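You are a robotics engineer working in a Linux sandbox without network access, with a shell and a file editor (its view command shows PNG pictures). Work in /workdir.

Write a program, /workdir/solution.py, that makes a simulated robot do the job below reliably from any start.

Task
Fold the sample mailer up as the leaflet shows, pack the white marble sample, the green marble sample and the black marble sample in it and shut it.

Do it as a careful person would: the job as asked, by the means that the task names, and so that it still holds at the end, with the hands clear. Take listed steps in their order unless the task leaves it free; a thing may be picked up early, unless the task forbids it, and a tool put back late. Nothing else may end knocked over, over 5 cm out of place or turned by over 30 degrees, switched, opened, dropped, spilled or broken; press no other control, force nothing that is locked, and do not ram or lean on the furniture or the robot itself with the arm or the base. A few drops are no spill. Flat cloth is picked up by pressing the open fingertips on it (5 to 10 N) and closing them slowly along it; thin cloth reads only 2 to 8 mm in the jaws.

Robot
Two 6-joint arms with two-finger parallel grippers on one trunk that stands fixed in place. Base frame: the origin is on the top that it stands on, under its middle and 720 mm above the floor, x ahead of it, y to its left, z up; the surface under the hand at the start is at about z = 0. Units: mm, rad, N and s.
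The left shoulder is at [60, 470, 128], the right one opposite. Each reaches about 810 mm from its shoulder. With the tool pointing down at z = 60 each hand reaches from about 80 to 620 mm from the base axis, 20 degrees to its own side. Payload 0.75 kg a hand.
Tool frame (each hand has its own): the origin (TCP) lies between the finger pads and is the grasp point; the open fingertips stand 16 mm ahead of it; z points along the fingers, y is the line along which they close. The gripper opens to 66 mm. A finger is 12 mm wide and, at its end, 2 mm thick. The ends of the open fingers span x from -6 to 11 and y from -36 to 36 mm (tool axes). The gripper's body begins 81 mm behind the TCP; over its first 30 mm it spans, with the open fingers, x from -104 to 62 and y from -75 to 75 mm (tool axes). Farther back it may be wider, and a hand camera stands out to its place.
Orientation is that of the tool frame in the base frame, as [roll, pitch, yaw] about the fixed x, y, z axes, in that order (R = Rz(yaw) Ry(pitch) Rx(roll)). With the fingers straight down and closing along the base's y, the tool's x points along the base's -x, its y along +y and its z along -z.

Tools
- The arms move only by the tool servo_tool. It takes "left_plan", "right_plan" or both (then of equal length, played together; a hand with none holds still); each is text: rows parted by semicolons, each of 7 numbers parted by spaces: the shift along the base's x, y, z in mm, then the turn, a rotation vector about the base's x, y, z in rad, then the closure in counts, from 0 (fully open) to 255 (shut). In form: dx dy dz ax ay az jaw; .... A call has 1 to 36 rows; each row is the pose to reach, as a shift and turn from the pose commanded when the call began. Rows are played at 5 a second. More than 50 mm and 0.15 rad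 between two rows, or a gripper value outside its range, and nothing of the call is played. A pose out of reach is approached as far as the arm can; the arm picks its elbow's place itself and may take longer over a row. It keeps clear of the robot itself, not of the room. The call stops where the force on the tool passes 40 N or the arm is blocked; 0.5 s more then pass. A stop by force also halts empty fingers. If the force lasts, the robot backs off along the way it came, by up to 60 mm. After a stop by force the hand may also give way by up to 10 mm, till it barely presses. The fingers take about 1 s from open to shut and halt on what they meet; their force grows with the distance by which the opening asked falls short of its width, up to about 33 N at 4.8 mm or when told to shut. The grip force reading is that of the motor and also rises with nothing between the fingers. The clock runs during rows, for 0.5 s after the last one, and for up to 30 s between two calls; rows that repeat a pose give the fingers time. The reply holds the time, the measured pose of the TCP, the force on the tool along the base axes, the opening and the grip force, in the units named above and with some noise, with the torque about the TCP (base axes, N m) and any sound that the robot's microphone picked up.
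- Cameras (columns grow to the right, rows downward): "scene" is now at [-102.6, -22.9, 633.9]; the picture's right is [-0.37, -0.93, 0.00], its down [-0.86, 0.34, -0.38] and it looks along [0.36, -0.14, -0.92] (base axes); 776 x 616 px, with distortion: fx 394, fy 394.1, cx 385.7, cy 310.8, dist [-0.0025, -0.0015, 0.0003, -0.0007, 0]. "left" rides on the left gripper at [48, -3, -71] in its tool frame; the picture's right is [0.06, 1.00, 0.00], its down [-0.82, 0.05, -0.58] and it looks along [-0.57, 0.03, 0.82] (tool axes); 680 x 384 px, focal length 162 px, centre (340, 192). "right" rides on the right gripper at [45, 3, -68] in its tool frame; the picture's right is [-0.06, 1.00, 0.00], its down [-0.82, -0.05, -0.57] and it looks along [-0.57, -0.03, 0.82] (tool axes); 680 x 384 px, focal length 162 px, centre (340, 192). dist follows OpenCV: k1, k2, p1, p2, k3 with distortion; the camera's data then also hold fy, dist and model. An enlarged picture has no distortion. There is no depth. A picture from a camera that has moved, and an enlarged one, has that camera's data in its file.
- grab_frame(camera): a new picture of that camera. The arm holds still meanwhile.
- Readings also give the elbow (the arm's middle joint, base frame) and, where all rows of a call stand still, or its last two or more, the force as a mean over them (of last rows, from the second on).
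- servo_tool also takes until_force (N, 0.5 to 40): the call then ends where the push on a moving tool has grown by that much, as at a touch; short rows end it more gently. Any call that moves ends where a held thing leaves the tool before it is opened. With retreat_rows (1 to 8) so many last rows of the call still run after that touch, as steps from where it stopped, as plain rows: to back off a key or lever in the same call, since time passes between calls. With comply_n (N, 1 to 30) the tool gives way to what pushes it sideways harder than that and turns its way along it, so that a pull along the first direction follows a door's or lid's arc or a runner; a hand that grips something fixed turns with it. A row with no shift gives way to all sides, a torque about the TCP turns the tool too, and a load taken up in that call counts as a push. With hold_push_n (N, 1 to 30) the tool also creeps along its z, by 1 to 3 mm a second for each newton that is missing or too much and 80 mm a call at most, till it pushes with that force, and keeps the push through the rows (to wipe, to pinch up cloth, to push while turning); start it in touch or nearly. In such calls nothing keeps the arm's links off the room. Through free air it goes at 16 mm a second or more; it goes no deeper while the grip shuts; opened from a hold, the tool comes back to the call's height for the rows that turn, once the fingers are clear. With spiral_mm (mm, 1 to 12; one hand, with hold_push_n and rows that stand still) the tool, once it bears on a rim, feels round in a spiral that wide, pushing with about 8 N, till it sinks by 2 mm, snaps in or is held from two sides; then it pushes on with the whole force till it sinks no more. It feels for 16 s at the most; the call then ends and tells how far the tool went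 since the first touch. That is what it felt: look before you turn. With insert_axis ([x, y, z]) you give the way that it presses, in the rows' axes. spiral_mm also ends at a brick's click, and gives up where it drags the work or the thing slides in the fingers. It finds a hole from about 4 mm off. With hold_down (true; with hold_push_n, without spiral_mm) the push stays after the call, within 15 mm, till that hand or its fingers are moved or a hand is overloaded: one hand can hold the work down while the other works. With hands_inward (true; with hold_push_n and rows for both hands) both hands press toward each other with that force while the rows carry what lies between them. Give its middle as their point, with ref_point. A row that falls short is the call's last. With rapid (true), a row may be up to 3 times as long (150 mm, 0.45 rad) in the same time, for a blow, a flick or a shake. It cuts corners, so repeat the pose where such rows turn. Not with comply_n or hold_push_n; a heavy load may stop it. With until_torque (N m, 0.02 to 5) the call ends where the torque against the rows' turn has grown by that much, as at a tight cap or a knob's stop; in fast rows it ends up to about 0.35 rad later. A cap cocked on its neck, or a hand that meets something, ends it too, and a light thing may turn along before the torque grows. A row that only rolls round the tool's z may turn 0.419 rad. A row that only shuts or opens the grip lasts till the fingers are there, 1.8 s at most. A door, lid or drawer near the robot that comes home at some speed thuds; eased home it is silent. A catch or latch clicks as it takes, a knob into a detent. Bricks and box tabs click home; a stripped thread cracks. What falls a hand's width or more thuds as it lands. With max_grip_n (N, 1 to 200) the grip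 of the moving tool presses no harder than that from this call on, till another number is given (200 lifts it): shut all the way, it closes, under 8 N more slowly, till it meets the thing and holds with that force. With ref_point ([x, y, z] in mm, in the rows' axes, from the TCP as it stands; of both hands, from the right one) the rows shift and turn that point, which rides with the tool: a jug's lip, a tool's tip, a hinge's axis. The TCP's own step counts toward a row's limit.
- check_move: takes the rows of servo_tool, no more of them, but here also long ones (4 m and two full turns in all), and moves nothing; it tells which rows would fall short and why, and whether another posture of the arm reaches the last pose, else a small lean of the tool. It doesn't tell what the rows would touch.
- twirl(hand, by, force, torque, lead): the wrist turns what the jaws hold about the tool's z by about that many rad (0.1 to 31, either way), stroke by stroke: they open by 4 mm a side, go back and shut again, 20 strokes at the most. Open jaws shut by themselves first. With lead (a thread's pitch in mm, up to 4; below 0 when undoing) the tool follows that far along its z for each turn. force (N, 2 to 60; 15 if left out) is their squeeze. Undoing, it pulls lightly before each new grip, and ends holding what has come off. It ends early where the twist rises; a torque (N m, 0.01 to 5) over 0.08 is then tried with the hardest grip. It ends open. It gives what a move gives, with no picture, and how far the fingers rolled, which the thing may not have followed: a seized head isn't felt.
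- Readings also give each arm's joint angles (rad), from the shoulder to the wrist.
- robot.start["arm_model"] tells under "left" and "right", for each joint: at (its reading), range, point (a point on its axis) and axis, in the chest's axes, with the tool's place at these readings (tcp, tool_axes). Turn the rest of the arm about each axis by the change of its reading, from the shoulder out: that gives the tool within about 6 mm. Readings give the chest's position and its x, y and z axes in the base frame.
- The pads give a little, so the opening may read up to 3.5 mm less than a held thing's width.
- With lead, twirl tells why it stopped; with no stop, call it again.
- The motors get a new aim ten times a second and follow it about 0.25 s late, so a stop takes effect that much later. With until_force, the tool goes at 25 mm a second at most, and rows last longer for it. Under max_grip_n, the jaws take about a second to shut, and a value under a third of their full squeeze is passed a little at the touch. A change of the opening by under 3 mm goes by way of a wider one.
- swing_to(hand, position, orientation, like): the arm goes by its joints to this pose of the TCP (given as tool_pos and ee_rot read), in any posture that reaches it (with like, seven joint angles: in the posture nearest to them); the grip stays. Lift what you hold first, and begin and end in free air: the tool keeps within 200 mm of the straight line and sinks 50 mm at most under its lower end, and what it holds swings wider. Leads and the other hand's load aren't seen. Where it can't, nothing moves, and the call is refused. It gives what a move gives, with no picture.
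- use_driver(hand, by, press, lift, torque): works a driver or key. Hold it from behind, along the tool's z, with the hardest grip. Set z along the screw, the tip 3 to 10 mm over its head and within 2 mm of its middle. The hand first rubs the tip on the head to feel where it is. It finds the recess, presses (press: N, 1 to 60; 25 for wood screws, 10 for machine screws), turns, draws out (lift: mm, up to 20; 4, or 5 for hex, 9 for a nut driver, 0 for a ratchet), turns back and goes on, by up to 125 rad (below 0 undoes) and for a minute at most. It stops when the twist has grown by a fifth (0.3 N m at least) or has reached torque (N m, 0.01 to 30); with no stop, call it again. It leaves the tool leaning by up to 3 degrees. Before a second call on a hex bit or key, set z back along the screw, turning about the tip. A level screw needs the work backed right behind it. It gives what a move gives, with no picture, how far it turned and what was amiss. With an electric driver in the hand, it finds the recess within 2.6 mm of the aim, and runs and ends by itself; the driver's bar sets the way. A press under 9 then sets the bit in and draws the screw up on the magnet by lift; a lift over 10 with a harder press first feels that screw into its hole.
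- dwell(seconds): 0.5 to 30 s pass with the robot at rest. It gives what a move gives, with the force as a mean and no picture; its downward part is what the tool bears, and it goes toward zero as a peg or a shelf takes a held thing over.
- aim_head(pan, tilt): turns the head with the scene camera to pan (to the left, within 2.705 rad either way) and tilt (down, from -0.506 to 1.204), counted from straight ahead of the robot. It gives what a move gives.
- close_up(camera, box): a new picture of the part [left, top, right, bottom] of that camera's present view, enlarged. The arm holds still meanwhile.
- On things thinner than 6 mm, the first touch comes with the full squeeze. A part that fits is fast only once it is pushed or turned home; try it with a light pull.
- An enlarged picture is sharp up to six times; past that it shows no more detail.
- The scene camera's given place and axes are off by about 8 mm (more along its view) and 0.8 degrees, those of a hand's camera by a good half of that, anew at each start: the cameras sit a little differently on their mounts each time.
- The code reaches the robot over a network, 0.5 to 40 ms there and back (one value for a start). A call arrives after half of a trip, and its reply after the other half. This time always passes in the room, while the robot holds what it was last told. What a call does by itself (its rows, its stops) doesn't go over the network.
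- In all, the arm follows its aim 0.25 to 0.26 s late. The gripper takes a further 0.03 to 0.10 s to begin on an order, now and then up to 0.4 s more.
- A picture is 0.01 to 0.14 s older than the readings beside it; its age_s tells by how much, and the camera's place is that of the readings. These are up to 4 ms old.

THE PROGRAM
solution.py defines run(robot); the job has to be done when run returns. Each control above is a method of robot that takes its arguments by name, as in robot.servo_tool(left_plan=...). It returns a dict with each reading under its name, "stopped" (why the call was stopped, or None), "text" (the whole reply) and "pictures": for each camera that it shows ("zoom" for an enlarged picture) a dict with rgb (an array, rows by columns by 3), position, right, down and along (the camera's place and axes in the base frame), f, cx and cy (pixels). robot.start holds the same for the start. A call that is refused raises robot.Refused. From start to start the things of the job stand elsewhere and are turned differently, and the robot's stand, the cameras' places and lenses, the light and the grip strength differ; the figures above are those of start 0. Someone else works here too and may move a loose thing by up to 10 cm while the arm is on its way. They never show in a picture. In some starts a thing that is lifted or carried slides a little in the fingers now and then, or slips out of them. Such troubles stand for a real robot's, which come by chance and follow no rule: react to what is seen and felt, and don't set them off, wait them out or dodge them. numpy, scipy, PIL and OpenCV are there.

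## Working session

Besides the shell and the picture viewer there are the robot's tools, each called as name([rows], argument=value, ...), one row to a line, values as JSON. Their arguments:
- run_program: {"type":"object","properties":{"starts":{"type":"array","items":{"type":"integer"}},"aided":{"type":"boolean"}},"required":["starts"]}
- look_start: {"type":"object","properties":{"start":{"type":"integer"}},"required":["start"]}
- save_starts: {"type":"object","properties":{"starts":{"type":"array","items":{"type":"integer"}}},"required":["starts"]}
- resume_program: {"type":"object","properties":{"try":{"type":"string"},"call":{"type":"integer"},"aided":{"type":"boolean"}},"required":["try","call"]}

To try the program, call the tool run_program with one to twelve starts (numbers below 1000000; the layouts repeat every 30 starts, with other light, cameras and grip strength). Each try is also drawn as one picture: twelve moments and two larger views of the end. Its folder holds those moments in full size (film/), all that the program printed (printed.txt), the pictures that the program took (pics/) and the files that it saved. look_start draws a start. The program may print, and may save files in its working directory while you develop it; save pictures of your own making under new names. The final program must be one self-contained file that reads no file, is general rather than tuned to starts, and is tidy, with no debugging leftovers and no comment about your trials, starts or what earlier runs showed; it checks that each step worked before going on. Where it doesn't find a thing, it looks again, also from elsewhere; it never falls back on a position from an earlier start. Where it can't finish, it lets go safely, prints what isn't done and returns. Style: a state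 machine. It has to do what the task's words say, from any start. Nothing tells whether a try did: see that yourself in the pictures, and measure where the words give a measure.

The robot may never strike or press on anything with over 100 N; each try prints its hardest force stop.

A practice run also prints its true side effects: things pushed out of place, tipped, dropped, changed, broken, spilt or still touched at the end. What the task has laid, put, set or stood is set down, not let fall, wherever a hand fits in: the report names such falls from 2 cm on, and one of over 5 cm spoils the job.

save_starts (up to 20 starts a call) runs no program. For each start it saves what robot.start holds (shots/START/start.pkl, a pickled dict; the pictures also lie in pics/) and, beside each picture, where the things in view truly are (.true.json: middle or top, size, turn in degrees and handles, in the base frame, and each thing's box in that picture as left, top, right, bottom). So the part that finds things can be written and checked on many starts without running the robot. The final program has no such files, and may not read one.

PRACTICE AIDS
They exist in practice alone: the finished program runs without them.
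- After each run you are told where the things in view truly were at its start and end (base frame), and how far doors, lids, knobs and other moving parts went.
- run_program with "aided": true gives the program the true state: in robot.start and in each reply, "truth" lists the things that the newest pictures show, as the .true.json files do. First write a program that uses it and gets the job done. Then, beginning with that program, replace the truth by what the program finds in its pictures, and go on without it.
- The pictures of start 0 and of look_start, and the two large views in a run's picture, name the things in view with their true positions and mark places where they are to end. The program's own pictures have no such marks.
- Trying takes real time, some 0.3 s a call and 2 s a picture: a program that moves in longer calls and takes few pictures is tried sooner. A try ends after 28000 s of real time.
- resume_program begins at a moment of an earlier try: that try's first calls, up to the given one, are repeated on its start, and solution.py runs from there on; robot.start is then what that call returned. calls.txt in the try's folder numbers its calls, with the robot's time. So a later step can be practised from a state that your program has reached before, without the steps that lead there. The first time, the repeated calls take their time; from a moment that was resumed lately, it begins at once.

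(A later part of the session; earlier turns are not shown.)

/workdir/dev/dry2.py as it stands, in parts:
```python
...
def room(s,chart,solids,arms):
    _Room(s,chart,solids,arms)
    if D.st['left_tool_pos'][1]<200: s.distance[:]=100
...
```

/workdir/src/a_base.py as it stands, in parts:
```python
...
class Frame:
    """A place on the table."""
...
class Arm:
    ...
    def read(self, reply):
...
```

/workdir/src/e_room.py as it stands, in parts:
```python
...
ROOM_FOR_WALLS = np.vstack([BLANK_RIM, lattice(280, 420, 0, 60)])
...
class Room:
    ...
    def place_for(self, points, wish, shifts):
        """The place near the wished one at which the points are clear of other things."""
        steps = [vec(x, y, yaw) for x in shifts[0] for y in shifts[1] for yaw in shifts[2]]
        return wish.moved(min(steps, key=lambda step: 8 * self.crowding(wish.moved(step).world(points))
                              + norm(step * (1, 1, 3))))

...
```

```bash
cd /workdir; cat src/f_moves.py; sed -n 1,290p src/g_job.py
```

```text
# ---------------------------------------------------------------- poses at the mailer

HOME = {'left': Pose((230, 400, 200), DOWN), 'right': Pose((280, -420, 230), DOWN)}
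RIM_Z, LID_LENGTH, LID_AT = 59.5, TUCK_U - LID_U, 59.


def from_side(hand, lean, roll, toward=-90):
    """Axes of a hand that leans in from its own side of the mailer; the right hand mirrors the left."""
    return leaning(lean, toward, roll) if hand == 'left' else leaning(lean, -toward, 180 - roll)


def beside(hand, u, v, z):
    """A point on the hand's own side of the mailer."""
    return vec(u, SIDE[hand] * v, z)


def sweep(first, last, steps):
    return np.linspace(first, last, steps + 1)[1:]


class Crease:
    """A crease seen along its length. Its panel folds from flat toward the heading `inward`."""

    def __init__(self, u, v, inward, z=CARD / 2):
        self.at, self.inward = vec(u, v, z), vec(cos(inward), sin(inward), 0)

    def along(self, angle):
        return UP * sin(angle) - self.inward * cos(angle)

    def facing(self, angle):
        return UP * cos(angle) + self.inward * sin(angle)

    def point(self, radius, angle, ahead=0):
        return self.at + radius * self.along(angle) + ahead * self.facing(angle)


class Lever:
    """One hand's lower fingertip on arcs about a crease. The other hand, if it presses down, braces against it."""

    def __init__(self, body, frame, hand, crease, axes, gap=OPEN, brace=.5):
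        self.body, self.frame, self.hand, self.crease = body, frame, hand, crease
        self.axes, self.gap, self.brace, self.table = axes, gap, brace, 0.

    def pose(self, radius, angle, inward=0, onward=0, ahead=0):
        """The fingertip at a place on the arc, pushing toward the crease and onward round it."""
        upper = self.axes[:, 1] * np.sign(self.axes[2, 1])
        return Pose(self.crease.point(radius, angle, ahead) + self.gap / 2 * upper + self.table * UP, self.axes,
                    self.gap, onward * self.crease.facing(angle) - inward * self.crease.along(angle))

    def follow(self, places, **manner):
        paths = {self.hand: [self.pose(*place) for place in places]}
        holder = self.body.arms[OTHER[self.hand]].goal
        if self.brace and holder.push[2] < 0:
            paths[OTHER[self.hand]] = [Pose(push=holder.push[2] * UP - self.brace * pose.push * (1, 1, 0))
                                       for pose in paths[self.hand]]
        self.body.move(self.frame, **paths, **manner)

    def pry_up(self, length, force, radius, angle):
        """Catch the flat panel's edge and lift it, then slip under the panel and raise it to the angle."""
        self.body.travel(self.frame, 60, **{self.hand: self.pose(length + 10, 0, ahead=14)})
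        self.body.move(self.frame, step=5, **{self.hand: self.pose(length + 10, 0, ahead=2)})
        self.body.touch_down(self.hand, force=5)
        self.table += self.body.arms[self.hand].at[2] - self.pose(length, 0).at[2]
        self.follow([(length + 10, 0, 0, -4), (length, 0, 2, -4), (length, 0, force, -4), (length, 0, force, -2)],
                    step=3, linger=1)
        self.follow([(length, a, force, 3 * min(a / 14, 1)) for a in sweep(0, 32, 12)], step=4)
        self.follow([(length, 32), (length + 10, 32), (length + 12, 8), (length + 10, 0, 0, -3)], step=8)
        self.follow([(length + 5, 0, 0, -3), (length - 7, 0, 2, -2)], step=4)
        self.follow([(np.interp(a, (0, 40), (length - 7, radius)), a, 2 * max(0, 1 - a / 60),
                      np.interp(a, (0, 14, 30, 60), (0, 2, 2, .8))) for a in sweep(0, angle, angle // 6)], step=6)


def ear_pose(hand, end, angle, force=0):
    """The shut fingertips behind an ear that stands at the angle. `end` is -1 at the front and 1 at the back."""
    along, behind = beside(hand, -end * sin(angle), cos(angle), 0), beside(hand, end * cos(angle), sin(angle), 0)
    radius = np.interp(angle, (90, 140), (43, 32 if end > 0 else 40))
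    axes = from_side(hand, 50, 0, np.interp(angle, (0, 60), (-98, -86))) if end > 0 else from_side(hand, 48, 165, -98)
    return Pose(beside(hand, end * WALL_U, EAR_V, 18) + radius * along + (3.5 + 4 * abs(cos(angle))) * behind,
                axes, SHUT, -force * behind)


def straddle(hand, v, z, lean, gap, push=(0, 0)):
    """The hand across its side wall, with the inner fingertip at v and z."""
    return Pose(beside(hand, -15, v + gap / 2 * cos(lean), z - gap / 2 * sin(lean)), from_side(hand, lean, 180),
                gap, beside(hand, 0, *push))


def rolling_pose(hand, angle):
    """The inner finger on the side wall's inner half, turned so far from upright; the outer finger backs the wall."""
    radius, behind = np.interp(angle, (0, 90, 180), (47, 41, 42)), np.interp(angle, (0, 90), (3, 1.5))
    v = np.interp(angle, (0, 90), (WALL_V, WALL_V - 7)) - radius * sin(angle) + behind * cos(angle)
    lean = np.interp(angle, (90, 150, 160), (22, 4, 0))
    return straddle(hand, v, RIM_Z + radius * cos(angle) + behind * sin(angle), lean,
                    min(OPEN, (np.interp(angle, (120, 160), (96, 94)) - v) / cos(lean)),
                    (-2 * cos(angle) * (angle < 90), -2 * sin(angle) * (angle < 130)))


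def wing_pose(hand, angle, gap, lid_at=LID_AT):
    """The fingers on both faces of a wing of the upright lid."""
    return Pose(beside(hand, lid_at - 27 * sin(angle), WING_V + 27 * cos(angle), 122),
                from_side(hand, 30, -90, angle - 90), gap)


def fork_pose(hand, u, v, gap):
    """The fingers on both faces of the upright lid, from its side."""
    return Pose(beside(hand, u, v, 118), from_side(hand, 60, 90), gap)


def closing_lean(lid):
    return np.interp(lid, (20, 70), (0, 28))


def closing_pose(hand, lid, tuck, radius, slack=0):
    """One fingertip on the lid and the other on the tuck flap, so far from the crease between them."""
    hinge = Crease(WALL_U + 2, SIDE[hand] * 8, 180, RIM_Z)
    edge = Crease(*hinge.point(LID_LENGTH, 90 + lid)[:2], 180, hinge.point(LID_LENGTH, 90 + lid)[2])
    on_tuck, lean = edge.point(radius, 90 + lid + tuck, -1.5), closing_lean(lid)
    across, normal = vec(cos(lean), 0, sin(lean)), -hinge.facing(90 + lid)
    gap = ((edge.at - on_tuck) @ normal + 1.5) / (across @ normal) + slack
    return Pose(on_tuck + gap / 2 * across, rot_y(-lean) @ from_side(hand, 20, -90), gap)


def sample_grip(pitch=7, bank=0):
    """The hold on a sample, in the sample's frame."""
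    return Pose((-4, 0, 5), rot_x(bank) @ leaning(pitch, 0, 90))


def above(pose, height):
    return Pose(pose.at + height * UP, pose.axes, pose.gap)


def short_of(pose, distance):
    return Pose(pose.at - distance * pose.axes[:, 2], pose.axes, pose.gap)


# ---------------------------------------------------------------- the job

COLOURS = ('white', 'green', 'black')
PLACES_IN_MAILER = (-27, 27, 0)
EARS = [hand + end for hand in HANDS for end in (' front ear', ' back ear')]
WINGS = [hand + ' wing' for hand in HANDS]
SWINGS = {'front': (0, 88), 'back': (0, 96), 'lid': (-20, 96), 'tuck': (-8, 100), 'ear': (-24, 96), 'wing': (0, 108),
          'outer': (0, 92), 'top': (0, 92), 'inner': (0, 100)}
SIGHTS = [((40, 110, 90), 0, -90, -90), ((30, 20, 70), 5, -10, -90), ((-20, 30, 70), 40, 0, -90),
          ((85, 60, 70), 35, 30, -150), ((35, 30, 90), 30, -90, -90), ((10, 20, 70), 35, -130, -30),
          ((70, 20, 70), 40, -180, -90), ((110, 10, 90), 10, -150, 0), ((50, 130, 60), 40, -30, -90)]


class Job:
    """The state machine. Each state looks whether its step is done; if not, it works at it and is entered again."""

    def __init__(self, robot):
        self.body = Body(robot)
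        self.arms, self.eyes = self.body.arms, Eyes(self.body)
        self.mailer = self.room = self.spots = self.wall_place = self.side_place = self.carried = None
        self.calibrated, self.bent, self.clicked, self.packed = set(), set(), set(), []
        self.states = [(self.survey, 3, 'finding the mailer and the samples'),
                       (self.clear_table, 12, 'making room for the mailer'),
                       (self.fetch_blank, 9, 'sliding the blank between the arms'),
                       (self.calibrate_arms, 4, 'calibrating the arms'),
                       (self.front_wall, 4, 'raising the front wall'),
                       (self.back_wall, 4, 'raising the back wall'),
                       (self.turn_mailer, 5, 'turning the mailer square'),
                       (self.ears, 6, 'folding the ears in'),
                       (self.side_walls, 7, 'rolling and locking the side walls'),
                       (self.pack, 12, 'packing the samples'),
                       (self.tuck_flap, 3, 'bending the tuck flap'),
                       (self.lid, 5, 'shutting the lid')]

    def run(self):
        for index, (state, tries, _) in enumerate(self.states):
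            trouble = 'it did not take'
            for _ in range(tries + 1):
                try:
                    if state():
                        break
                except Failed as failure:
                    trouble = failure
                    self.let_go()
            else:
                self.let_go()
                print('Not done: %s (%s).' % ('; '.join(step[2] for step in self.states[index:]), trouble))
                return
        print('The mailer is folded, packed and shut.')

    # ------------------------------------------------------------ helpers

    def move(self, **manner):
        self.body.move(self.mailer.frame, **manner)

    def travel(self, height, **poses):
        self.body.travel(self.mailer.frame, height, **poses)

    def here(self, hand):
        return self.mailer.frame.local(self.arms[hand].goal.at)

    def go_home(self, *hands, height=120):
        self.body.travel(height=height, exact=False, **{hand: HOME[hand] for hand in hands or HANDS})

    def let_go(self):
        """Put back what is carried, open the fingers and take the hands away."""
        for hand, arm in self.arms.items():
            steps = [lambda: self.body.move(linger=2, squeeze=200, **{hand: Pose(arm.at, gap=min(OPEN, arm.gap + 18))}),
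                     lambda: self.body.draw_back(hand, 60), lambda: self.go_home(hand, height=160)]
            if self.carried and self.carried[0] == hand:
                steps.insert(0, lambda: self.set_down(*self.carried, 95))
            for step in steps if norm(arm.at - HOME[hand].at) > 30 else []:
                try:
                    step()
                except Failed:
                    continue
        self.carried = None

    def look(self, *creases):
        """Find the mailer and the angles of the named creases, and return all its angles."""
        creases = {name: SWINGS[name.split()[-1]] for name in creases}
        mailer = self.mailer
        for pan in (0, *Eyes.PANS):
            around = mailer.frame.world(block(-150, 290, -235, 235))
            mailer, bare = fit_mailer(self.eyes.close_chart(np.vstack([around, *mailer.solids()]), 1.25, pan),
                                      mailer, creases, 4)
            if bare < 1500:
                self.mailer = mailer
                return mailer.angles
            mailer = search_mailer(self.eyes.overview(pan), self.mailer, range(-180, 180, 6))
        raise Failed('the mailer is not to be seen')

    def expect(self, angles):
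        self.mailer.angles.update(angles)

    def check_pinch(self, hand, what):
        if not 1 < self.arms[hand].gap < 6:
            raise Failed('the %s hand has no hold on the %s' % (hand, what))

    def hold_down(self, hand, u, v, axes, force, height=70):
        """Press the mailer to the table with the shut fingertips."""
        self.travel(height, **{hand: Pose((u, v, CARD + 12), axes, SHUT)})
        self.move(step=5, **{hand: Pose((u, v, CARD + 3))})
        self.body.touch_down(hand, force=6)
        self.body.press(hand, force)

    def release(self, hand):
        """Leave a hold made by hold_down."""
        self.body.lift(6, hand)
        self.body.draw_back(hand, 30)

    def slide(self, goal, grips, axes):
        """Slide the mailer to the goal under shut fingertips."""
        start = self.mailer.frame
        self.travel(70, **{hand: Pose(grip + 18 * UP, axes(hand, start), SHUT) for hand, grip in grips.items()})
        self.body.touch_down(*grips)
        steps = 1 + int(max(norm(goal.world(grip) - start.world(grip)) for grip in grips.values()) / 35)
        for frame in between(start, goal, steps)[1:]:
            self.mailer.frame = frame
            self.body.rub(9, **{hand: Pose(frame.world(grip), frame.axes @ axes(hand, frame))
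                                for hand, grip in grips.items()})
        self.body.lift(20, *grips)

    # ------------------------------------------------------------ samples

    def pick(self, hand, colour, frame, grip):
        """Take up a sample after a close look at it. Returns its frame and the grip's felt height."""
        body, arm = self.body, self.arms[hand]
        body.travel(frame, 70, **{hand: short_of(Pose(grip.at, grip.axes, 58), 58)})
        seen = find_samples(self.eyes.hand_chart(hand, frame.world(block(-85, 85, -85, 85)), 1.5), 4)
        seen = [place for fit, _, place in seen if fit > .6 and place.near(frame, 28)]
        if not seen or abs(wrap(seen[0].yaw - frame.yaw, 180)) > 20:
            raise Failed('the %s sample is not where it was seen' % colour)
        frame = Frame(seen[0].x, seen[0].y, frame.yaw + wrap(seen[0].yaw - frame.yaw, 180))
        body.move(frame, step=12, **{hand: above(grip, 24)})
        body.settle(hand)
        body.move(frame, step=6, **{hand: above(grip, 2)})
        body.touch_down(hand, force=4)
        body.lift(4, hand)
        body.move(linger=5, **{hand: Pose(gap=SHUT)})
        if not 29 < arm.gap < 38:
            raise Failed('the fingers missed the %s sample' % colour)
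        self.carried = hand, frame, grip

    def check_hold(self, hand):
        if self.arms[hand].gap < 25:
            self.carried = None
            raise Failed('the sample slipped out of the fingers')

    def set_down(self, hand, frame, grip, height, gap=50):
        """Carry the sample over the height to the frame, set it down by touch and open the fingers."""
        self.check_hold(hand)
        self.body.travel(frame, height, exact=False, **{hand: above(grip, height - grip.at[2])})
        self.check_hold(hand)
        self.body.move(frame, step=14, **{hand: above(grip, 12)})
        self.body.settle(hand)
        self.check_hold(hand)
        self.body.touch_down(hand, force=4)
        self.body.move(linger=3, **{hand: [Pose(self.arms[hand].at), Pose(gap=gap)]})
        self.carried = None
        self.body.move(step=14, **{hand: Pose(self.arms[hand].goal.at + 24 * UP)})

    def parked(self, frame):
        return any(frame.near(spot, 22) and abs(wrap(frame.yaw - spot.yaw, 180)) < 25 for spot in self.spots)

    def strain(self, hand, frame, grip):
        pose = grip.after(HOME[hand], frame)
        return max(self.room.strain(self.arms[hand], each) for each in (pose, short_of(pose, 58)))

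    def park(self, colour, samples):
        """Move a sample to a free parking spot or, if the left hand cannot do that, into the left hand's reach."""
        others = [frame for name, frame in samples.items() if name != colour]
        spot = max(self.spots, key=lambda each: min([45] + [norm(each.origin - other.origin) for other in others]))
        choices = []
        for hand in HANDS:
            for frame in (samples[colour], samples[colour].moved((0, 0, 180))):
                for pitch in (7, -7, 20, -20, 32, -32):
                    to_spot = hand == 'left' and self.strain(hand, spot, sample_grip(pitch)) < 10
                    choices += [(self.strain(hand, frame, sample_grip(pitch, bank)) + .3 * abs(pitch - 3)
                                 + .8 * abs(bank) + 14 * (not to_spot), hand, frame, pitch, bank, to_spot)
                                for bank in (0, 9, -9)]
        _, hand, frame, pitch, bank, to_spot = min(choices, key=lambda choice: choice[0])
        self.pick(hand, colour, frame, sample_grip(pitch, bank))
        grip, middle = sample_grip(pitch), self.room.middle(others)
        if to_spot:
            self.body.travel(Frame(190, 170, spot.yaw), 42, exact=False, **{hand: above(grip, 37)})
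        else:
            spot = min((middle.moved((0, 0, frame.yaw + yaw)) for yaw in range(-60, 61, 20)),
                       key=lambda each: self.strain(hand, each, grip) + .1 * abs(each.yaw - frame.yaw))
        self.set_down(hand, spot, grip, 42)
        self.go_home(hand)

    # ------------------------------------------------------------ states

    def survey(self):
        for hand in HANDS:
            self.body.swing(hand, HOME[hand])
        chart = self.eyes.overview()
        self.mailer = search_mailer(chart, Mailer(Frame()), range(-180, 180, 6))
        self.look()
        samples = [frame.world(SAMPLE) for frame in self.eyes.samples(COLOURS).values()]
        self.room = Room(chart, self.mailer.solids() + samples, self.arms)
        self.spots = self.room.parking()
        self.wall_place = self.room.place_for(ROOM_FOR_WALLS, Frame(200, 15, 40),
                                              (range(-16, 17, 8), range(-48, 17, 8), range(-15, 6, 5)))
        self.side_place = self.room.place_for(ROOM_FOR_SIDES, Frame(215, 0, 0),
                                              (range(-20, 21, 5), range(-30, 21, 10), [0]))
        return True

    def clear_table(self):
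        samples = self.eyes.samples(COLOURS)
        waiting = [colour for colour in COLOURS if not self.parked(samples[colour])]
        if waiting:
            self.park(max(waiting, key=lambda colour: samples[colour].y), samples)
        return not waiting

    def fetch_blank(self):
        self.look()
        if self.mailer.frame.near(self.wall_place, 10, 4):
            return True
        goal = self.room.way_for_blank(self.arms, self.mailer.frame, self.wall_place)
        grips = grips_for(self.arms, self.mailer.frame, goal)
        if not grips:
            raise Failed('the blank is out of reach')
        self.slide(goal, grips, lambda hand, frame: frame.axes.T @ DOWN)
        self.go_home(*grips, height=60)

    def calibrate_arms(self):
        """Show each hand's camera the flat blank from several poses, and learn the arm's errors from that."""
        self.look()
        blank = self.mailer.frame = self.eyes.level(self.mailer.frame)
        for hand in [hand for hand in HANDS if hand not in self.calibrated]:
            arm, sightings, miss = self.arms[hand], [], np.inf
            for at, lean, roll, toward in SIGHTS:
                pose = Pose(beside(hand, *at), from_side(hand, lean, roll, toward), OPEN)
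                self.body.move(step=45, turn_step=7, linger=1,
                               **{hand: self.body.route(hand, Frame(blank.x, blank.y), pose, 0)})
                picture = self.body.picture(hand)
                view, agree = place_camera(hand_view(arm, picture), blank)
                if agree > 70:
                    sightings.append(sighting(arm, View(picture), view))
                    miss = calibrate(arm, sightings)
                    arm.goal = Pose(arm.at, arm.axes, OPEN)
            self.go_home(hand, height=90)
            if len(sightings) < 6 or miss > 1.5:
                raise Failed('the %s camera\'s views of the blank do not agree' % hand)
            self.calibrated.add(hand)
        return True

    def front_wall(self):
        """Pry the front wall up, then bend it well past upright so that it springs back to about upright."""
        angle = self.look('front')['front']
        if angle > 55 and 'front' in self.bent:
            return True
        self.hold_down('left', 15, -50, leaning(35, 205), 12)
        lever = Lever(self.body, self.mailer.frame, 'right', Crease(-WALL_U, -55, 0), leaning(56, 0))
        if angle < 30:
            lever.pry_up(-FRONT_U - WALL_U, 10, 44, 75)
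            lever.follow([(44, 45), (75, 35)], step=12)
        lever.axes, lever.gap, lever.brace = leaning(40, 0), SHUT, 0
        self.travel(0, right=lever.pose(80, 20))
        lever.follow([(46, 20)] + [(44, a) for a in np.linspace(40, 136, 11)] + [(44, 146, 0, 1)], step=12)
        self.body.wait(5)
        lever.follow([(44, a) for a in sweep(146, 35, 7)] + [(80, 35)], step=12)
        self.bent.add('front')
        self.expect({'front': 84})
        self.release('left')
        self.go_home()

    def back_wall(self):
        """Lift the back wall by the tuck flap, then bend it well past upright from behind."""
        angle = self.look('back', 'lid', 'tuck')['back']
        if angle > 68:
            return True
        wall, tuck = Crease(WALL_U, 30, 180), Crease(TUCK_U, 30, 180)

        def lifting(a):
            bend = np.clip(a, 34, 102)
            return Pose(wall.point(TUCK_U - WALL_U, a) + 28 * tuck.along(max(bend, a)), leaning(90 - bend, 180), SHUT,
                        1.5 * wall.along(a) + wall.facing(a))

        def pushing(a, force=0):
            return Pose(wall.point(46, a, -2), leaning(np.interp(a, (70, 125), (66, 30)), 180), SHUT,
                        force * wall.facing(a))

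        if angle < 40:
            self.hold_down('right', 160, 5, leaning(30, 60, 180), 12, 90)
            lever = Lever(self.body, self.mailer.frame, 'left', tuck, leaning(56, 180))
```

```bash
cd /workdir; sed -n 290,600p src/g_job.py; cat dev/dbg.py
```

```text
            lever = Lever(self.body, self.mailer.frame, 'left', tuck, leaning(56, 180))
            lever.pry_up(TUCK[0][0] - TUCK_U, 11, 28, 30)
            lever.gap = SHUT
            lever.follow([(28, 28)], step=8, linger=3)
            self.check_pinch('left', 'tuck flap')
            self.release('right')
        self.hold_down('right', -12, -138, leaning(38, 90, 180), 12, 90)
        if angle < 40:
            self.move(step=12, left=[lifting(a) for a in sweep(0, 110, 8)])
            self.body.wait(4)
            self.move(step=12, left=[lifting(a) for a in sweep(110, 60, 6)])
            self.move(linger=2, left=Pose(gap=40))
            self.body.draw_back('left', 45)
            self.move(left=Pose((235, 30, 170), leaning(50, 180), SHUT))
        else:
            self.travel(170, left=Pose((260, 30, 150), leaning(50, 180), SHUT))
        self.move(left=[Pose((225, 30, 45), leaning(66, 180)), Pose((110, 30, 45))])
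        self.move(step=10, linger=1, left=[pushing(a) for a in range(55, 131, 15)] + [pushing(140, 3), pushing(148, 8)])
        self.body.wait(5)
        self.move(step=10, left=[pushing(a) for a in range(140, 64, -15)] + [Pose((150, 30, 50))])
        self.expect({'back': 82})
        self.release('right')
        self.move(left=[Pose((190, 30, 70)), Pose((170, 200, 100), leaning(30, 180))])
        self.go_home()

    def turn_mailer(self):
        self.look('back', 'lid', *EARS)
        if self.mailer.frame.near(self.side_place, 8, 3):
            self.go_home()
            return True
        self.slide(self.side_place, {hand: beside(hand, -15, 182, 0) for hand in HANDS},
                   lambda hand, frame: from_side(hand, 10, 0))

    def ears(self):
        """Bend the ears of one side far in, while the other hand holds the base down."""
        angles = self.look('back', 'lid', *EARS)
        flat = [name for name in EARS if angles[name] < 60]
        if not flat:
            return True
        hand = flat[0].split()[0]
        holder, axes = OTHER[hand], from_side(OTHER[hand], 16, 180)
        self.travel(85, **{holder: Pose(beside(holder, -13, 190, 85), axes, SHUT)})
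        self.hold_down(holder, -13, SIDE[holder] * 25, axes, 14, 85)
        for name, end, first, last in ((hand + ' front ear', -1, -30, 142), (hand + ' back ear', 1, -20, 140)):
            if name in flat:
                start = ear_pose(hand, end, first)
                start.at[0] += 17 * end
                self.travel(70, **{hand: Pose(start.at + beside(hand, 0, 35, 0), start.axes, SHUT)})
                self.move(step=12, **{hand: start})
                self.move(step=10, **{hand: [ear_pose(hand, end, a, 1) for a in np.linspace(first, last, 14)]})
                self.body.wait(5)
                self.move(step=12, **{hand: [ear_pose(hand, end, a) for a in sweep(last, 60, 5)]
                                      + [Pose(ear_pose(hand, end, 60).at + beside(hand, 0, 45, 30))]})
                self.expect({name: 78})
        self.move(**{holder: [Pose(self.here(holder) + beside(holder, 0, v, z))
                              for v, z in ((0, 0), (0, 15), (25, 45), (55, 75), (190, 80))]})
        self.go_home()

    def side_walls(self):
        """Raise a side wall, roll it over the ears and press its tabs into their slots."""
        panels = [hand + part for hand in HANDS if hand not in self.clicked for part in (' outer', ' top', ' inner')]
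        angles = self.look('back', 'lid', *panels, *(hand + ' outer' for hand in self.clicked))
        self.clicked = {hand for hand in self.clicked if angles[hand + ' outer'] > 75}
        if len(self.clicked) == 2:
            return True
        hand = 'left' if 'right' in self.clicked else 'right'
        holder, flat = OTHER[hand], angles[hand + ' outer'] < 25
        if flat or self.clicked:
            self.grip_front_wall(holder)
        if flat:
            self.raise_side(hand)
        if self.clicked:
            self.roll_side(hand)
            self.free_front_wall(holder)
        elif flat:
            self.free_front_wall(holder)
        else:
            self.grip_tuck_flap(holder, angles['back'])
            self.look('back', 'lid', hand + ' outer')
            self.roll_side(hand)
            self.move(linger=1, **{holder: [Pose(gap=gap) for gap in (0, 6, 10, 15, 22, 36, 50)]})
            self.move(**{holder: Pose(self.here(holder) + beside(holder, 0, 110, 0))})
        self.go_home()

    def grip_front_wall(self, hand):
        wall = Pose(beside(hand, -WALL_U, 48, 34), from_side(hand, 16, 90), 12)
        around = Pose(wall.at - (5, 0, 0), wall.axes, 40)
        self.travel(90, **{hand: short_of(around, 50)})
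        self.move(step=12, **{hand: around})
        self.move(step=3, linger=3, **{hand: [wall, Pose(gap=SHUT)]})
        self.check_pinch(hand, 'front wall')

    def free_front_wall(self, hand):
        self.move(step=2, linger=1, **{hand: [Pose(beside(hand, u - WALL_U, 48, 34)) for u in (0, 1.5)]
                                       + [Pose(gap=gap) for gap in (6, 10, 15, 22, 36)]})
        self.body.draw_back(hand, 55)

    def grip_tuck_flap(self, hand, angle):
        """Take the top of the leaning back wall and lid, and pull them upright."""
        wall = Crease(WALL_U, SIDE[hand] * 48, 180)

        def pose(a, gap, force=0, aside=0):
            return Pose(wall.point(TUCK_U - WALL_U + 22, a) + beside(hand, 0, aside, 0),
                        rot_y(90 - a) @ from_side(hand, 30, 90), gap, -force * wall.along(a))

        self.travel(150, **{hand: pose(angle, 60, aside=110)})
        self.move(step=15, **{hand: pose(angle, 60)})
        self.move(linger=3, **{hand: [pose(angle, gap) for gap in (45, 30, 20, 10, 0)]})
        self.check_pinch(hand, 'tuck flap')
        self.move(step=5, linger=1, **{hand: [pose(angle, SHUT, 6), pose(89, SHUT, 6)]})
        self.expect({'back': 83})

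    def raise_side(self, hand):
        """Tip the mailer a little by its front wall, slip a finger under the side flap and raise that."""
        holder, length = OTHER[hand], EDGE_V - WALL_V
        lever = Lever(self.body, self.mailer.frame, hand, Crease(-30, SIDE[hand] * WALL_V, -90 * SIDE[hand]),
                      from_side(hand, 56, 0), brace=0)
        level = Pose(self.here(holder), from_side(holder, 16, 90))
        pivot, tilt = beside(holder, 0, WALL_V, 0), rot_x(6 * SIDE[hand])
        self.travel(60, **{hand: lever.pose(length + 14, 4)})
        self.move(turn_step=2, linger=1, **{holder: Pose(pivot + tilt @ (level.at - pivot), tilt @ level.axes)})
        lever.follow([(length - 13, 4)], step=8)
        self.move(turn_step=3, **{holder: level})
        self.body.press(holder, 12)
        lever.follow([(length - 15, a, 0, 1) for a in sweep(4, 88, 11)], step=10)
        self.body.wait(3)
        lever.follow([(length - 16, a) for a in (70, 55, 40)] + [(length + 20, 30)], step=14)
        self.expect({hand + ' outer': 44})

    def roll_side(self, hand):
        """Push the raised side upright, roll its inner half down over the ears and work its tabs home."""
        crease = Crease(0, WALL_V, -90)
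        self.travel(70, **{hand: straddle(hand, 235, 70, 20, SHUT)})
        self.move(step=14, **{hand: [straddle(hand, *crease.point(radius, a, -3)[1:], 22, gap) for a, radius, gap in (
            (15, 140, 0), (18, 120, 0), (35, 115, 0), (50, 110, 20), (65, 106, 45), (80, 106, 66), (90, 106, 66))]})
        self.move(step=8, **{hand: [rolling_pose(hand, a) for a in (*sweep(0, 135, 14), *sweep(135, 160, 7))]})

        def pinch(z, gap, force=0):
            return Pose(beside(hand, -15, 85, z), from_side(hand, 0, 180), gap, -force * UP)

        self.body.heard = ''
        for _ in range(4):
            self.move(step=2, linger=5, squeeze=18, **{hand: pinch(20, SHUT)})
            self.move(linger=1, **{hand: pinch(20, 16)})
            self.move(linger=4, squeeze=7, **{hand: pinch(20, SHUT)})
            self.move(step=2, linger=1, **{hand: [pinch(19, SHUT, 6), pinch(16, SHUT, 10)]})
            self.move(linger=3, **{hand: pinch(18, 20)})
            if 'click' in self.body.heard:
                self.clicked.add(hand)
                break
        self.move(linger=1, squeeze=200, **{hand: pinch(18, 32)})
        self.move(**{hand: pinch(80, 32)})
        self.expect({hand + ' outer': 90, hand + ' top': 82, hand + ' inner': 98, 'front': 88,
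                     hand + ' front ear': 90, hand + ' back ear': 90})

    def pack(self):
        """Lay two samples in, push them apart, and lay the third between them."""
        self.look('lid', 'tuck')
        waiting = [colour for colour in COLOURS if colour not in self.packed]
        if not waiting:
            return True
        samples = self.eyes.samples(waiting)
        colour = max(waiting, key=lambda each: samples[each].x)
        if not self.parked(samples[colour]):
            return self.park(colour, samples)
        frame, grip = samples[colour], sample_grip()
        self.pick('left', colour, frame.moved((0, 0, wrap(frame.yaw - 90, 180) + 90 - frame.yaw)), grip)
        place = Frame(*self.mailer.frame.world((3, PLACES_IN_MAILER[len(self.packed)], 0))[:2], self.mailer.frame.yaw)
        self.set_down('left', place, Pose(grip.at + CARD * UP, grip.axes), 85, 41)
        self.packed.append(colour)
        if len(self.packed) == 2:
            self.move(linger=3, left=Pose((1, 0, 30), gap=SHUT))
            self.move(step=8, linger=2, left=[Pose((2, 0, 9))] + [Pose(gap=gap) for gap in (15, 25, 35, 43, 50)])
            self.move(linger=1, left=Pose(gap=42))
        self.move(left=Pose(self.here('left') * (0, 1, 0) + (-8, 0, 90)))
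        self.go_home('left')

    def grip_wing(self, hand, angle, lid_at):
        self.travel(170, **{hand: short_of(wing_pose(hand, angle, 44, lid_at), 50)})
        self.move(step=12, **{hand: wing_pose(hand, angle, 44, lid_at)})
        self.move(step=1, linger=3, **{hand: wing_pose(hand, angle, SHUT)})
        self.check_pinch(hand, 'wing')

    def free_wing(self, hand, angle):
        self.move(linger=3, **{hand: wing_pose(hand, angle, 24)})
        self.body.draw_back(hand, 60)

    def lid_at(self):
        """How far back the open lid stands at the height of its wings."""
        return WALL_U + 58 * cos(self.mailer.angles['back']) + 62 * cos(self.mailer.angles['back'] + self.mailer.angles['lid'])

    def tuck_flap(self):
        """Break the tuck flap's crease while the other hand holds the lid by a wing."""
        angles = self.look('lid', 'tuck', *WINGS)
        if angles['tuck'] > 33:
            return True
        crease = Crease(LID_AT, 55, 180, RIM_Z + LID_LENGTH)

        def pose(a, gap, aside=0):
            return Pose(crease.point(26, 90 + a) + (0, aside, 0), rot_y(-a) @ from_side('left', 80, 90), gap)

        wing, tuck = max(angles['right wing'], 0), max(angles['tuck'] - 5, 0)
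        self.grip_wing('right', wing, self.lid_at())
        self.travel(190, left=pose(tuck, 50, 85))
        self.move(step=15, left=pose(tuck, 50))
        self.move(linger=4, left=Pose(gap=SHUT))
        self.check_pinch('left', 'tuck flap')
        self.move(step=6, left=[pose(a, SHUT) for a in sweep(tuck, 105, 10)])
        self.move(left=[pose(a, SHUT) for a in sweep(105, 60, 3)])
        self.move(linger=3, left=Pose(gap=24))
        self.move(left=pose(60, 24, 95))
        self.expect({'tuck': 47})
        self.free_wing('right', wing)
        self.go_home(height=170)

    def lid(self):
        """Fold the wings in, bring the lid down with its tuck flap inside the front wall, and press it home."""
        angles = self.look('lid', 'tuck', *WINGS)
        if angles['lid'] > 35:
            angles = self.look_from_side()
        if angles['back'] + angles['lid'] > 174:
            return True
        if angles['lid'] > 35:
            self.close_lid(angles['back'] + angles['lid'] - 90)
            return
        pinched = max(angles[wing] for wing in WINGS) < 70
        if pinched:
            self.grip_wing('right', angles['right wing'], self.lid_at())
            self.grip_wing('left', angles['left wing'], LID_AT)
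            self.move(**{hand: [wing_pose(hand, a, SHUT) for a in sweep(angles[hand + ' wing'], 55, 4)] for hand in HANDS})
            for hand in HANDS:
                self.move(**{hand: [wing_pose(hand, a, SHUT) for a in (*sweep(55, 104, 4), *sweep(104, 55, 4))]})
        for hand in ('right', 'left'):
            if pinched:
                self.free_wing(hand, 55)
            self.fold_wing_flat(hand, LID_AT if pinched or hand == 'left' else self.lid_at())
        self.free_lid('right')
        self.close_lid(0)

    def fold_wing_flat(self, hand, lid_at):
        """Slide the open fingers over the lid's edge, so that they fold its wing nearly flat against it."""
        self.travel(135, **{hand: fork_pose(hand, lid_at - 9, 135, 40)})
        self.move(step=8, **{hand: fork_pose(hand, lid_at - 9, 48, 40)})
        self.move(step=1, linger=2, **{hand: fork_pose(hand, 52, 48, 17)})
        self.expect({hand + ' wing': 94})

    def free_lid(self, hand):
        self.move(step=1, linger=2, **{hand: fork_pose(hand, 48, 48, 44)})
        self.move(step=10, **{hand: fork_pose(hand, 48, 135, 44)})

    def close_lid(self, lid):
        """Catch the lid and its tuck flap between the right hand's fingers and steer the flap into the mailer."""
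        def follow(*stages):
            self.move(step=6, right=[closing_pose('right', *stage) for stage in stages])

        self.travel(215 if lid < 35 else 160, right=above(closing_pose('right', lid, 42, 32, 16), 12))
        follow((lid, 42, 32, 16), (lid, 65, 34, 8), (lid, 85, 36, 4), (lid, 100, 38, 2))
        if lid < 35:
            self.free_lid('left')
            self.go_home('left', height=135)
        follow(*((a, np.interp(a, (36, 56, 63, 73), (104, 110, 111, 108)), np.interp(a, (63, 73), (38, 32)))
                 for a in sweep(lid, 73, int(73 - lid) // 7 + 2)))
        last, axes = self.arms['right'].goal, from_side('right', 20, -90)
        on_lid = self.here('right') + last.gap / 2 * vec(cos(closing_lean(73)), 0, sin(closing_lean(73)))
        self.move(step=5, right=[Pose(on_lid - (OPEN / 2, 0, 3), axes, OPEN), Pose((-53, -8, 68), push=-3 * UP),
                                 Pose((-53, -8, 62), push=-5 * UP)])
        self.body.wait(8)
        self.move(step=4, right=Pose((-53, -8, 85)))
        self.move(right=Pose((-53, -60, 150)))
        self.expect({'lid': 180 - self.mailer.angles['back'], 'tuck': 88})
        self.go_home('right', height=150)

    def look_from_side(self):
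        """Measure a lowered lid with the left hand's camera; from above, shut and ajar look alike."""
        self.travel(170, left=Pose((0, 170, 170), from_side('left', 60, 90), OPEN))
        chart = self.eyes.hand_chart('left', self.mailer.frame.world(block(-260, 260, -520, 110)), 2)
        self.mailer.angles = fit_mailer(chart, self.mailer, {'lid': (32, 100), 'tuck': (40, 100)})[0].angles
        self.go_home('left', height=170)
        return self.mailer.angles


def run(robot):
    Job(robot).run()


# ---- dev only
import pickle, json, time, os
np.set_printoptions(precision=1, suppress=True, linewidth=220)
_log = open('log.txt', 'a')
def log(*a): print('#%d' % Body.n, *a, file=_log, flush=True)
Body.n = 0; Body.truth = None
_call = Body.call
def _c(s, control, **k):
    r = _call(s, control, **k); Body.n += 1
    if r.get('truth'): Body.truth = r['truth']
    if control in ('servo_tool', 'swing_to', 'dwell'):
        odd = [l for l in r['text'].split('\n') if not l.startswith(('time_s', 'left_', 'right_', 'left joints', 'right joints', 'chest', 'head', 'stops so far'))]
        if odd: log('!!', ' | '.join(odd)[:260])
    return r
Body.call = _c
def show(b, h, tag='', F=None):
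    a = b.arms[h]; F = F or Frame()
    log(tag, h[0], 'aim', F.local(a.goal.at), 'err', (a.at - a.goal.at) @ F.axes, 'F', a.force @ F.axes, 'gap', a.gap)
def angles():
    return {''.join(w[0] for w in t['name'].split()[2:]): t['now'] for t in Body.truth or [] if 'now' in t and 'mailer' in t['name']}
def tbox():
    M = [t for t in Body.truth if t['name'] == 'sample mailer']
    return Frame(*M[0]['centre'][:2], M[0]['yaw'] + 90) if M else None
def mark(job, name):
    b = job.body; r = b.robot; b.robot = None
    pickle.dump((Body.n, _plain(job)), open('mark_%s.pkl' % name, 'wb')); b.robot = r; log('MARK', name)
def _plain(o):
    if type(o).__name__ in ('Job', 'Body', 'Arm', 'Pose', 'Frame', 'View', 'Mailer', 'Sample', 'Table'): return ('@', type(o).__name__, _plain(o.__dict__))
    if isinstance(o, dict): return {k: _plain(v) for k, v in o.items()}
    if isinstance(o, list): return [_plain(v) for v in o]
    return o
def _rich(o):
    if isinstance(o, tuple) and len(o) == 3 and isinstance(o[0], str) and o[0] == '@':
        x = object.__new__(globals()[o[1]]); x.__dict__.update(_rich(o[2])); return x
    if isinstance(o, dict): return {k: _rich(v) for k, v in o.items()}
    if isinstance(o, list): return [_rich(v) for v in o]
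    return o
def restore(robot, run, name):
    import glob
    Body.n, j = pickle.load(open(glob.glob('/workdir/runs/%s_*/mark_%s.pkl' % (run, name))[0], 'rb')); j = _rich(j); j.body.robot = robot
    return j
def snap(job, tag='', half=125, at=(20, 0, 40)):
    b = job.body; u, v = job.scene.pixels(job.box.world(at)); hh = half * 616 / 776
    u = min(max(u, half), 775 - half); v = min(max(v, hh), 615 - hh)
    p = b.call('close_up', camera='scene', box=[int(u - half), int(v - hh), int(u + half), int(v + hh)])['pictures']['zoom']
    cv2.imwrite('z%03d.png' % Body.n, p['rgb'][:, :, ::-1]); d = angles(); M = [t for t in Body.truth or [] if t['name'] == 'sample mailer']
    pickle.dump((_plain(View(p, job.scene.at, job.scene.axes)), _plain(job.box), Body.truth, {h: (a.at, a.axes, a.gap) for h, a in b.arms.items()}), open('z%03d.pkl' % Body.n, 'wb'))
    log(tag, [(*m['centre'], m['yaw'] + 90, m['tilt']) for m in M], ' '.join('%s=%.0f' % kv for kv in sorted(d.items()) if abs(kv[1]) > .5))
    return d
_play = Body.play
def _p(s, rows, options):
    d = _play(s, rows, options)
    with open('loads.pkl', 'ab') as f:
        for h, a in s.arms.items():
            if d and not a.unsure:
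                q = a.inverse(a.read_at, a.read_axes, a.joints); qc = a.inverse(*a.told, q); _, R, Jm = a.forward(q)
                pickle.dump(dict(n=Body.n, h=h, moved=h in rows, q=q, qc=qc, head=a.heading.copy(), push=a.goal.push, F=a.force, tau=-(Jm[:3].T @ a.force * 1e-3 + Jm[3:].T @ a.torque), err=a.at - a.goal.at, J=Jm, R=R), f)
    return d
Body.play = _p
_read = Arm.read
def _r(s, reply): s.torque = vec(*reply[s.hand + '_ft_torque']); _read(s, reply)
Arm.read = _r
_call2 = Body.call
def _c2(s, control, **k):
    r = _call2(s, control, **k)
    with open('texts.txt', 'a') as f: f.write('#%d %s %s\n%s\n' % (Body.n, control, sorted(r), r['text']))
    return r
Body.call = _c2
```

```bash
cd /workdir; python3 - <<'E'
import re
p='src/g_job.py'; s=open(p).read()
old=s[s.index("        self.wall_place = self.room.place_for("):s.index("        self.side_place = self.room.place_for(")]
new="""        self.wall_place = self.room.place_for(ROOM_FOR_WALLS, Frame(200, 0, 38),
                                              (range(-16, 17, 8), range(-48, 9, 8), (-4, 0, 4)))
"""
s=s.replace(old,new); open(p,'w').write(s)
E
./mk; cat dev/dry2.py; time python3 dev/dry2.py to=turn_mailer 8 11 17 25 19 29 2>&1 | tail -50
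```

```text
"""usage: dry2.py [-v] [-to state] starts -- runs the final program on a kinematic stand-in and reports limits and clearances."""
import os,sys,pickle,json,glob
for f in sorted(glob.glob('/workdir/src/[a-g]_*.py')): exec(compile(open(f).read(),f,'exec'))
from scipy.spatial import cKDTree
np.set_printoptions(precision=1,suppress=True)
def cuboid(x,y,z,d=10):
    g=np.stack(np.meshgrid(*[np.linspace(a,b,2+int(abs(b-a)/d)) for a,b in(x,y,z)],indexing='ij'),-1)
    m=np.ones(g.shape[:3],bool); m[1:-1,1:-1,1:-1]=False; return g[m]
BODY=np.vstack([cuboid((-30,30),(-75,75),(-127,-97)),cuboid((30,62),(-20,20),(-125,-87)),cuboid((-104,-30),(-25,25),(-140,-97)),cuboid((-32,32),(-32,32),(-250,-127),16)])
def fingers(gap): return np.array([(x*(6+5*min(s,65)/65),k*(gap/2+y*(2+.5*min(s,65))),-s) for s in np.arange(0,97,8.) for x in(-1,1) for y in(0,1) for k in(-1,1)])
def cloud(a): return [a.at+P@a.axes.T for P in (fingers(a.goal.gap),BODY)]
def links(a):
    q=a.joints; axes,off=np.eye(3),np.zeros(3); pts=[]
    for p,s,x in zip(a.points,a.shafts,q-a.zero):
        pts.append(axes@p+off); st=turn(s*x); off=axes@(p-st@p)+off; axes=axes@st
    return np.linspace(pts[2],pts[4],12)
class D: pass
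def panels(m):
    out=[]
    for S in m.solids():
        T=S[1::2]; c=T.mean(0); E=np.vstack([np.linspace(a,b,2+int(norm(a-b)/10)) for a,b in zip(T,np.roll(T,-1,0))]); out.append(np.vstack([c+k*(E-c) for k in (1,.75,.5,.25)]))
    return out
def report(b,h,st):
    a=b.arms[h]; F,B=cloud(a); o=b.arms[OTHER[h]]; O=np.vstack(cloud(o)); A=np.vstack([F,B])
    d={'hand':cKDTree(O).query(A,distance_upper_bound=40)[0].min(),'pole':min(np.linalg.norm(A[:,:2],axis=1).min(),np.linalg.norm(links(a)[:,:2],axis=1).min()-30)-27,'table':B[:,2].min()+12,
       'arm':cKDTree(links(o)).query(np.vstack([A[::4],links(a)]))[0].min()-35}
    if D.leaf is not None:
        P=D.leaf.local(A); d['leaflet']=np.max([(-96+np.minimum(P[:,2],265)*.5-P[:,0])*.9,np.abs(P[:,1])-210,P[:,2]-265],0).min()+10
    if D.P is not None:
        x=cKDTree(B).query(D.P,distance_upper_bound=20)[0]
        if x.min()<15: d['body:'+D.names[x.argmin()]]=x.min()+13
    for k,v in d.items(): st[k]=min(st.get(k,1e9),v)
    st.setdefault('q',[]).append(a.joints.copy())
def play(s,rows,options):
    S={h:{} for h in rows}; D.P=None; D.calls+=1; n=len(next(iter(rows.values()))); D.t+=n*.2+.5
    if D.job.mailer and D.panels:
        PP=panels(D.job.mailer); D.names=np.array(sum([[k]*len(p) for k,p in zip(PANELS,PP)],[])); P=np.vstack(PP); up=P[:,2]>8
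        if up.any(): D.P,D.names=P[up],D.names[up]
    for k in range(n):
        for h in rows:
            a=s.arms[h]; p=rows[h][k]; q=a.joints_for(p,a.joints_for(a.goal.toward(p,.5),a.joints))
            a.joints=q; a.read_at,a.read_axes,_=a.forward(q); a.correct(); a.goal=p; a.gap=p.gap if p.gap>0 else 34; a.force=-p.push; a.unsure=False
            if norm(a.at-p.at)>1.5: S[h]['MISS']=max(norm(a.at-p.at),S[h].get('MISS',0))
        if k%2==0 or k==n-1:
            for h in rows: report(s,h,S[h])
    s.heard='click'
    for h,st in S.items():
        Q=np.array(st.pop('q')); a=s.arms[h]; m=np.minimum(Q-a.range[:,0],a.range[:,1]-Q).min(0)
        bad=['j%d lim %.2f'%(i+1,m[i]) for i in range(6) if m[i]<.12]+(['j5 %.2f'%np.abs(Q[:,4]).min()] if np.abs(Q[:,4]).min()<.15 else [])
        bad+=['%s %.0f'%kv for kv in st.items() if kv[1]<20 or kv[0]=='MISS']
        if bad or D.verbose:
            f=sys._getframe()
            while not f.f_code.co_filename.endswith('g_job.py') or f.f_code.co_name in('move','travel','go_home','follow','hold_down'): f=f.f_back
            print('  ',D.state,f.f_code.co_name,f.f_lineno,h[0],a.at.round(),'q',Q[-1].round(1) if D.verbose else '',' '.join(bad))
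def swing(s,h,p):
    a=s.arms[h]; a.joints=a.joints_for(p,a.posture(p)); a.read_at,a.read_axes,_=a.forward(a.joints); a.correct(); a.goal=Pose(p.at,p.axes,66)
def touch(s,*hs,**k): pass
Body.picture=lambda s,c:D.st['pictures']['scene']; Body.play=play; Body.swing=swing; Body.settle=lambda s,*h,**k:None; Body.call=lambda s,*a,**k:{}; Body.touch_down=touch
Eyes.samples=lambda s,cs:{c:D.S[c] for c in cs}; Eyes.hand_chart=lambda *a:None; Eyes.level=lambda s,b:b
Job.check_pinch=lambda *a:None; Job.check_hold=lambda *a:None
def look(s,*c):
    if s.room is None: s.mailer=Mailer(D.M)
    return s.mailer.angles
Job.look=look; _pick=Job.pick; _set=Job.set_down; _slide=Job.slide; _Room=Room.__init__
def pick(s,hand,colour,frame,grip):
    D.seen=frame; D.held=colour
    if D.info: print('   pick',hand,colour,frame.origin,'yaw %.0f'%frame.yaw,'z',grip.axes[:,2].round(2),'strain %.0f'%s.strain(hand,frame,grip))
    _pick(s,hand,colour,frame,grip)
def set_down(s,hand,frame,*a): D.S[D.held]=frame; _set(s,hand,frame,*a)
def room(s,chart,solids,arms):
    _Room(s,chart,solids,arms)
    if D.st['left_tool_pos'][1]<200: s.distance[:]=100
Job.pick=pick; Job.set_down=set_down; Room.__init__=room
def find_samples(*a): return [(1,'',D.seen)]
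def hand_view(*a): return None
def place_camera(*a): return None,100
def sighting(*a): return 0
def calibrate(*a): return 0
def fit_mailer(c,m,*a): return m,0
args=sys.argv[1:]; D.verbose='-v' in args; D.info='-i' in args; D.panels='-p' in args; to=[a[3:] for a in args if a.startswith('to=')]
for n in [int(a) for a in args if a.isdigit()] or range(30):
    D.st=pickle.load(open(f'/workdir/shots/{n}/start.pkl','rb')); T=json.load(open(f'/workdir/shots/{n}/pics/000_scene.true.json')); T=T if isinstance(T,list) else T['things']
    F=lambda t,d=0:Frame(*t['centre'][:2],wrap(t['yaw']+d)); D.M=[F(t,90) for t in T if t['name']=='sample mailer'][0]; D.S=dict(zip(COLOURS,[F(t) for t in T if t['name']=='marble sample']))
    D.leaf=([F(t,90) for t in T if t['name']=='leaflet' and t['centre'][1]<0]+[None])[0]; D.calls=D.t=0
    class R: start=D.st; Refused=KeyError
    j=D.job=Job(R); print('start',n)
    for state,tries,_ in j.states:
        D.state=state.__name__
        for k in range(tries+1):
            if state(): break
        else: print('NOT DONE',D.state); break
        if D.state in to: break
    if D.info: print('   calls',D.calls,'t',round(D.t))
start 8
start 11
   clear_table pick 139 l [354. -48.   7.] q  leaflet 16
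   clear_table pick 141 l [354. -48.  11.] q  leaflet 16
start 17
   calibrate_arms calibrate_arms 238 r [277. -60.  70.] q  leaflet 7
   calibrate_arms calibrate_arms 238 r [227. -30.  90.] q  leaflet 7
   back_wall back_wall 296 r [ 268. -116.   15.] q  leaflet 16
   back_wall back_wall 296 r [ 268. -116.    6.] q  leaflet 12
   back_wall back_wall 296 r [ 268. -116.    6.] q  leaflet 12
   back_wall release 111 r [ 268. -116.   12.] q  leaflet 12
start 25
start 19
   calibrate_arms calibrate_arms 238 r [270. -60.  70.] q  j6 lim 0.11
   calibrate_arms calibrate_arms 238 r [310. -50.  90.] q  j6 lim 0.11
start 29
real	0m28.839s
user	0m28.824s
sys	0m0.116s
```

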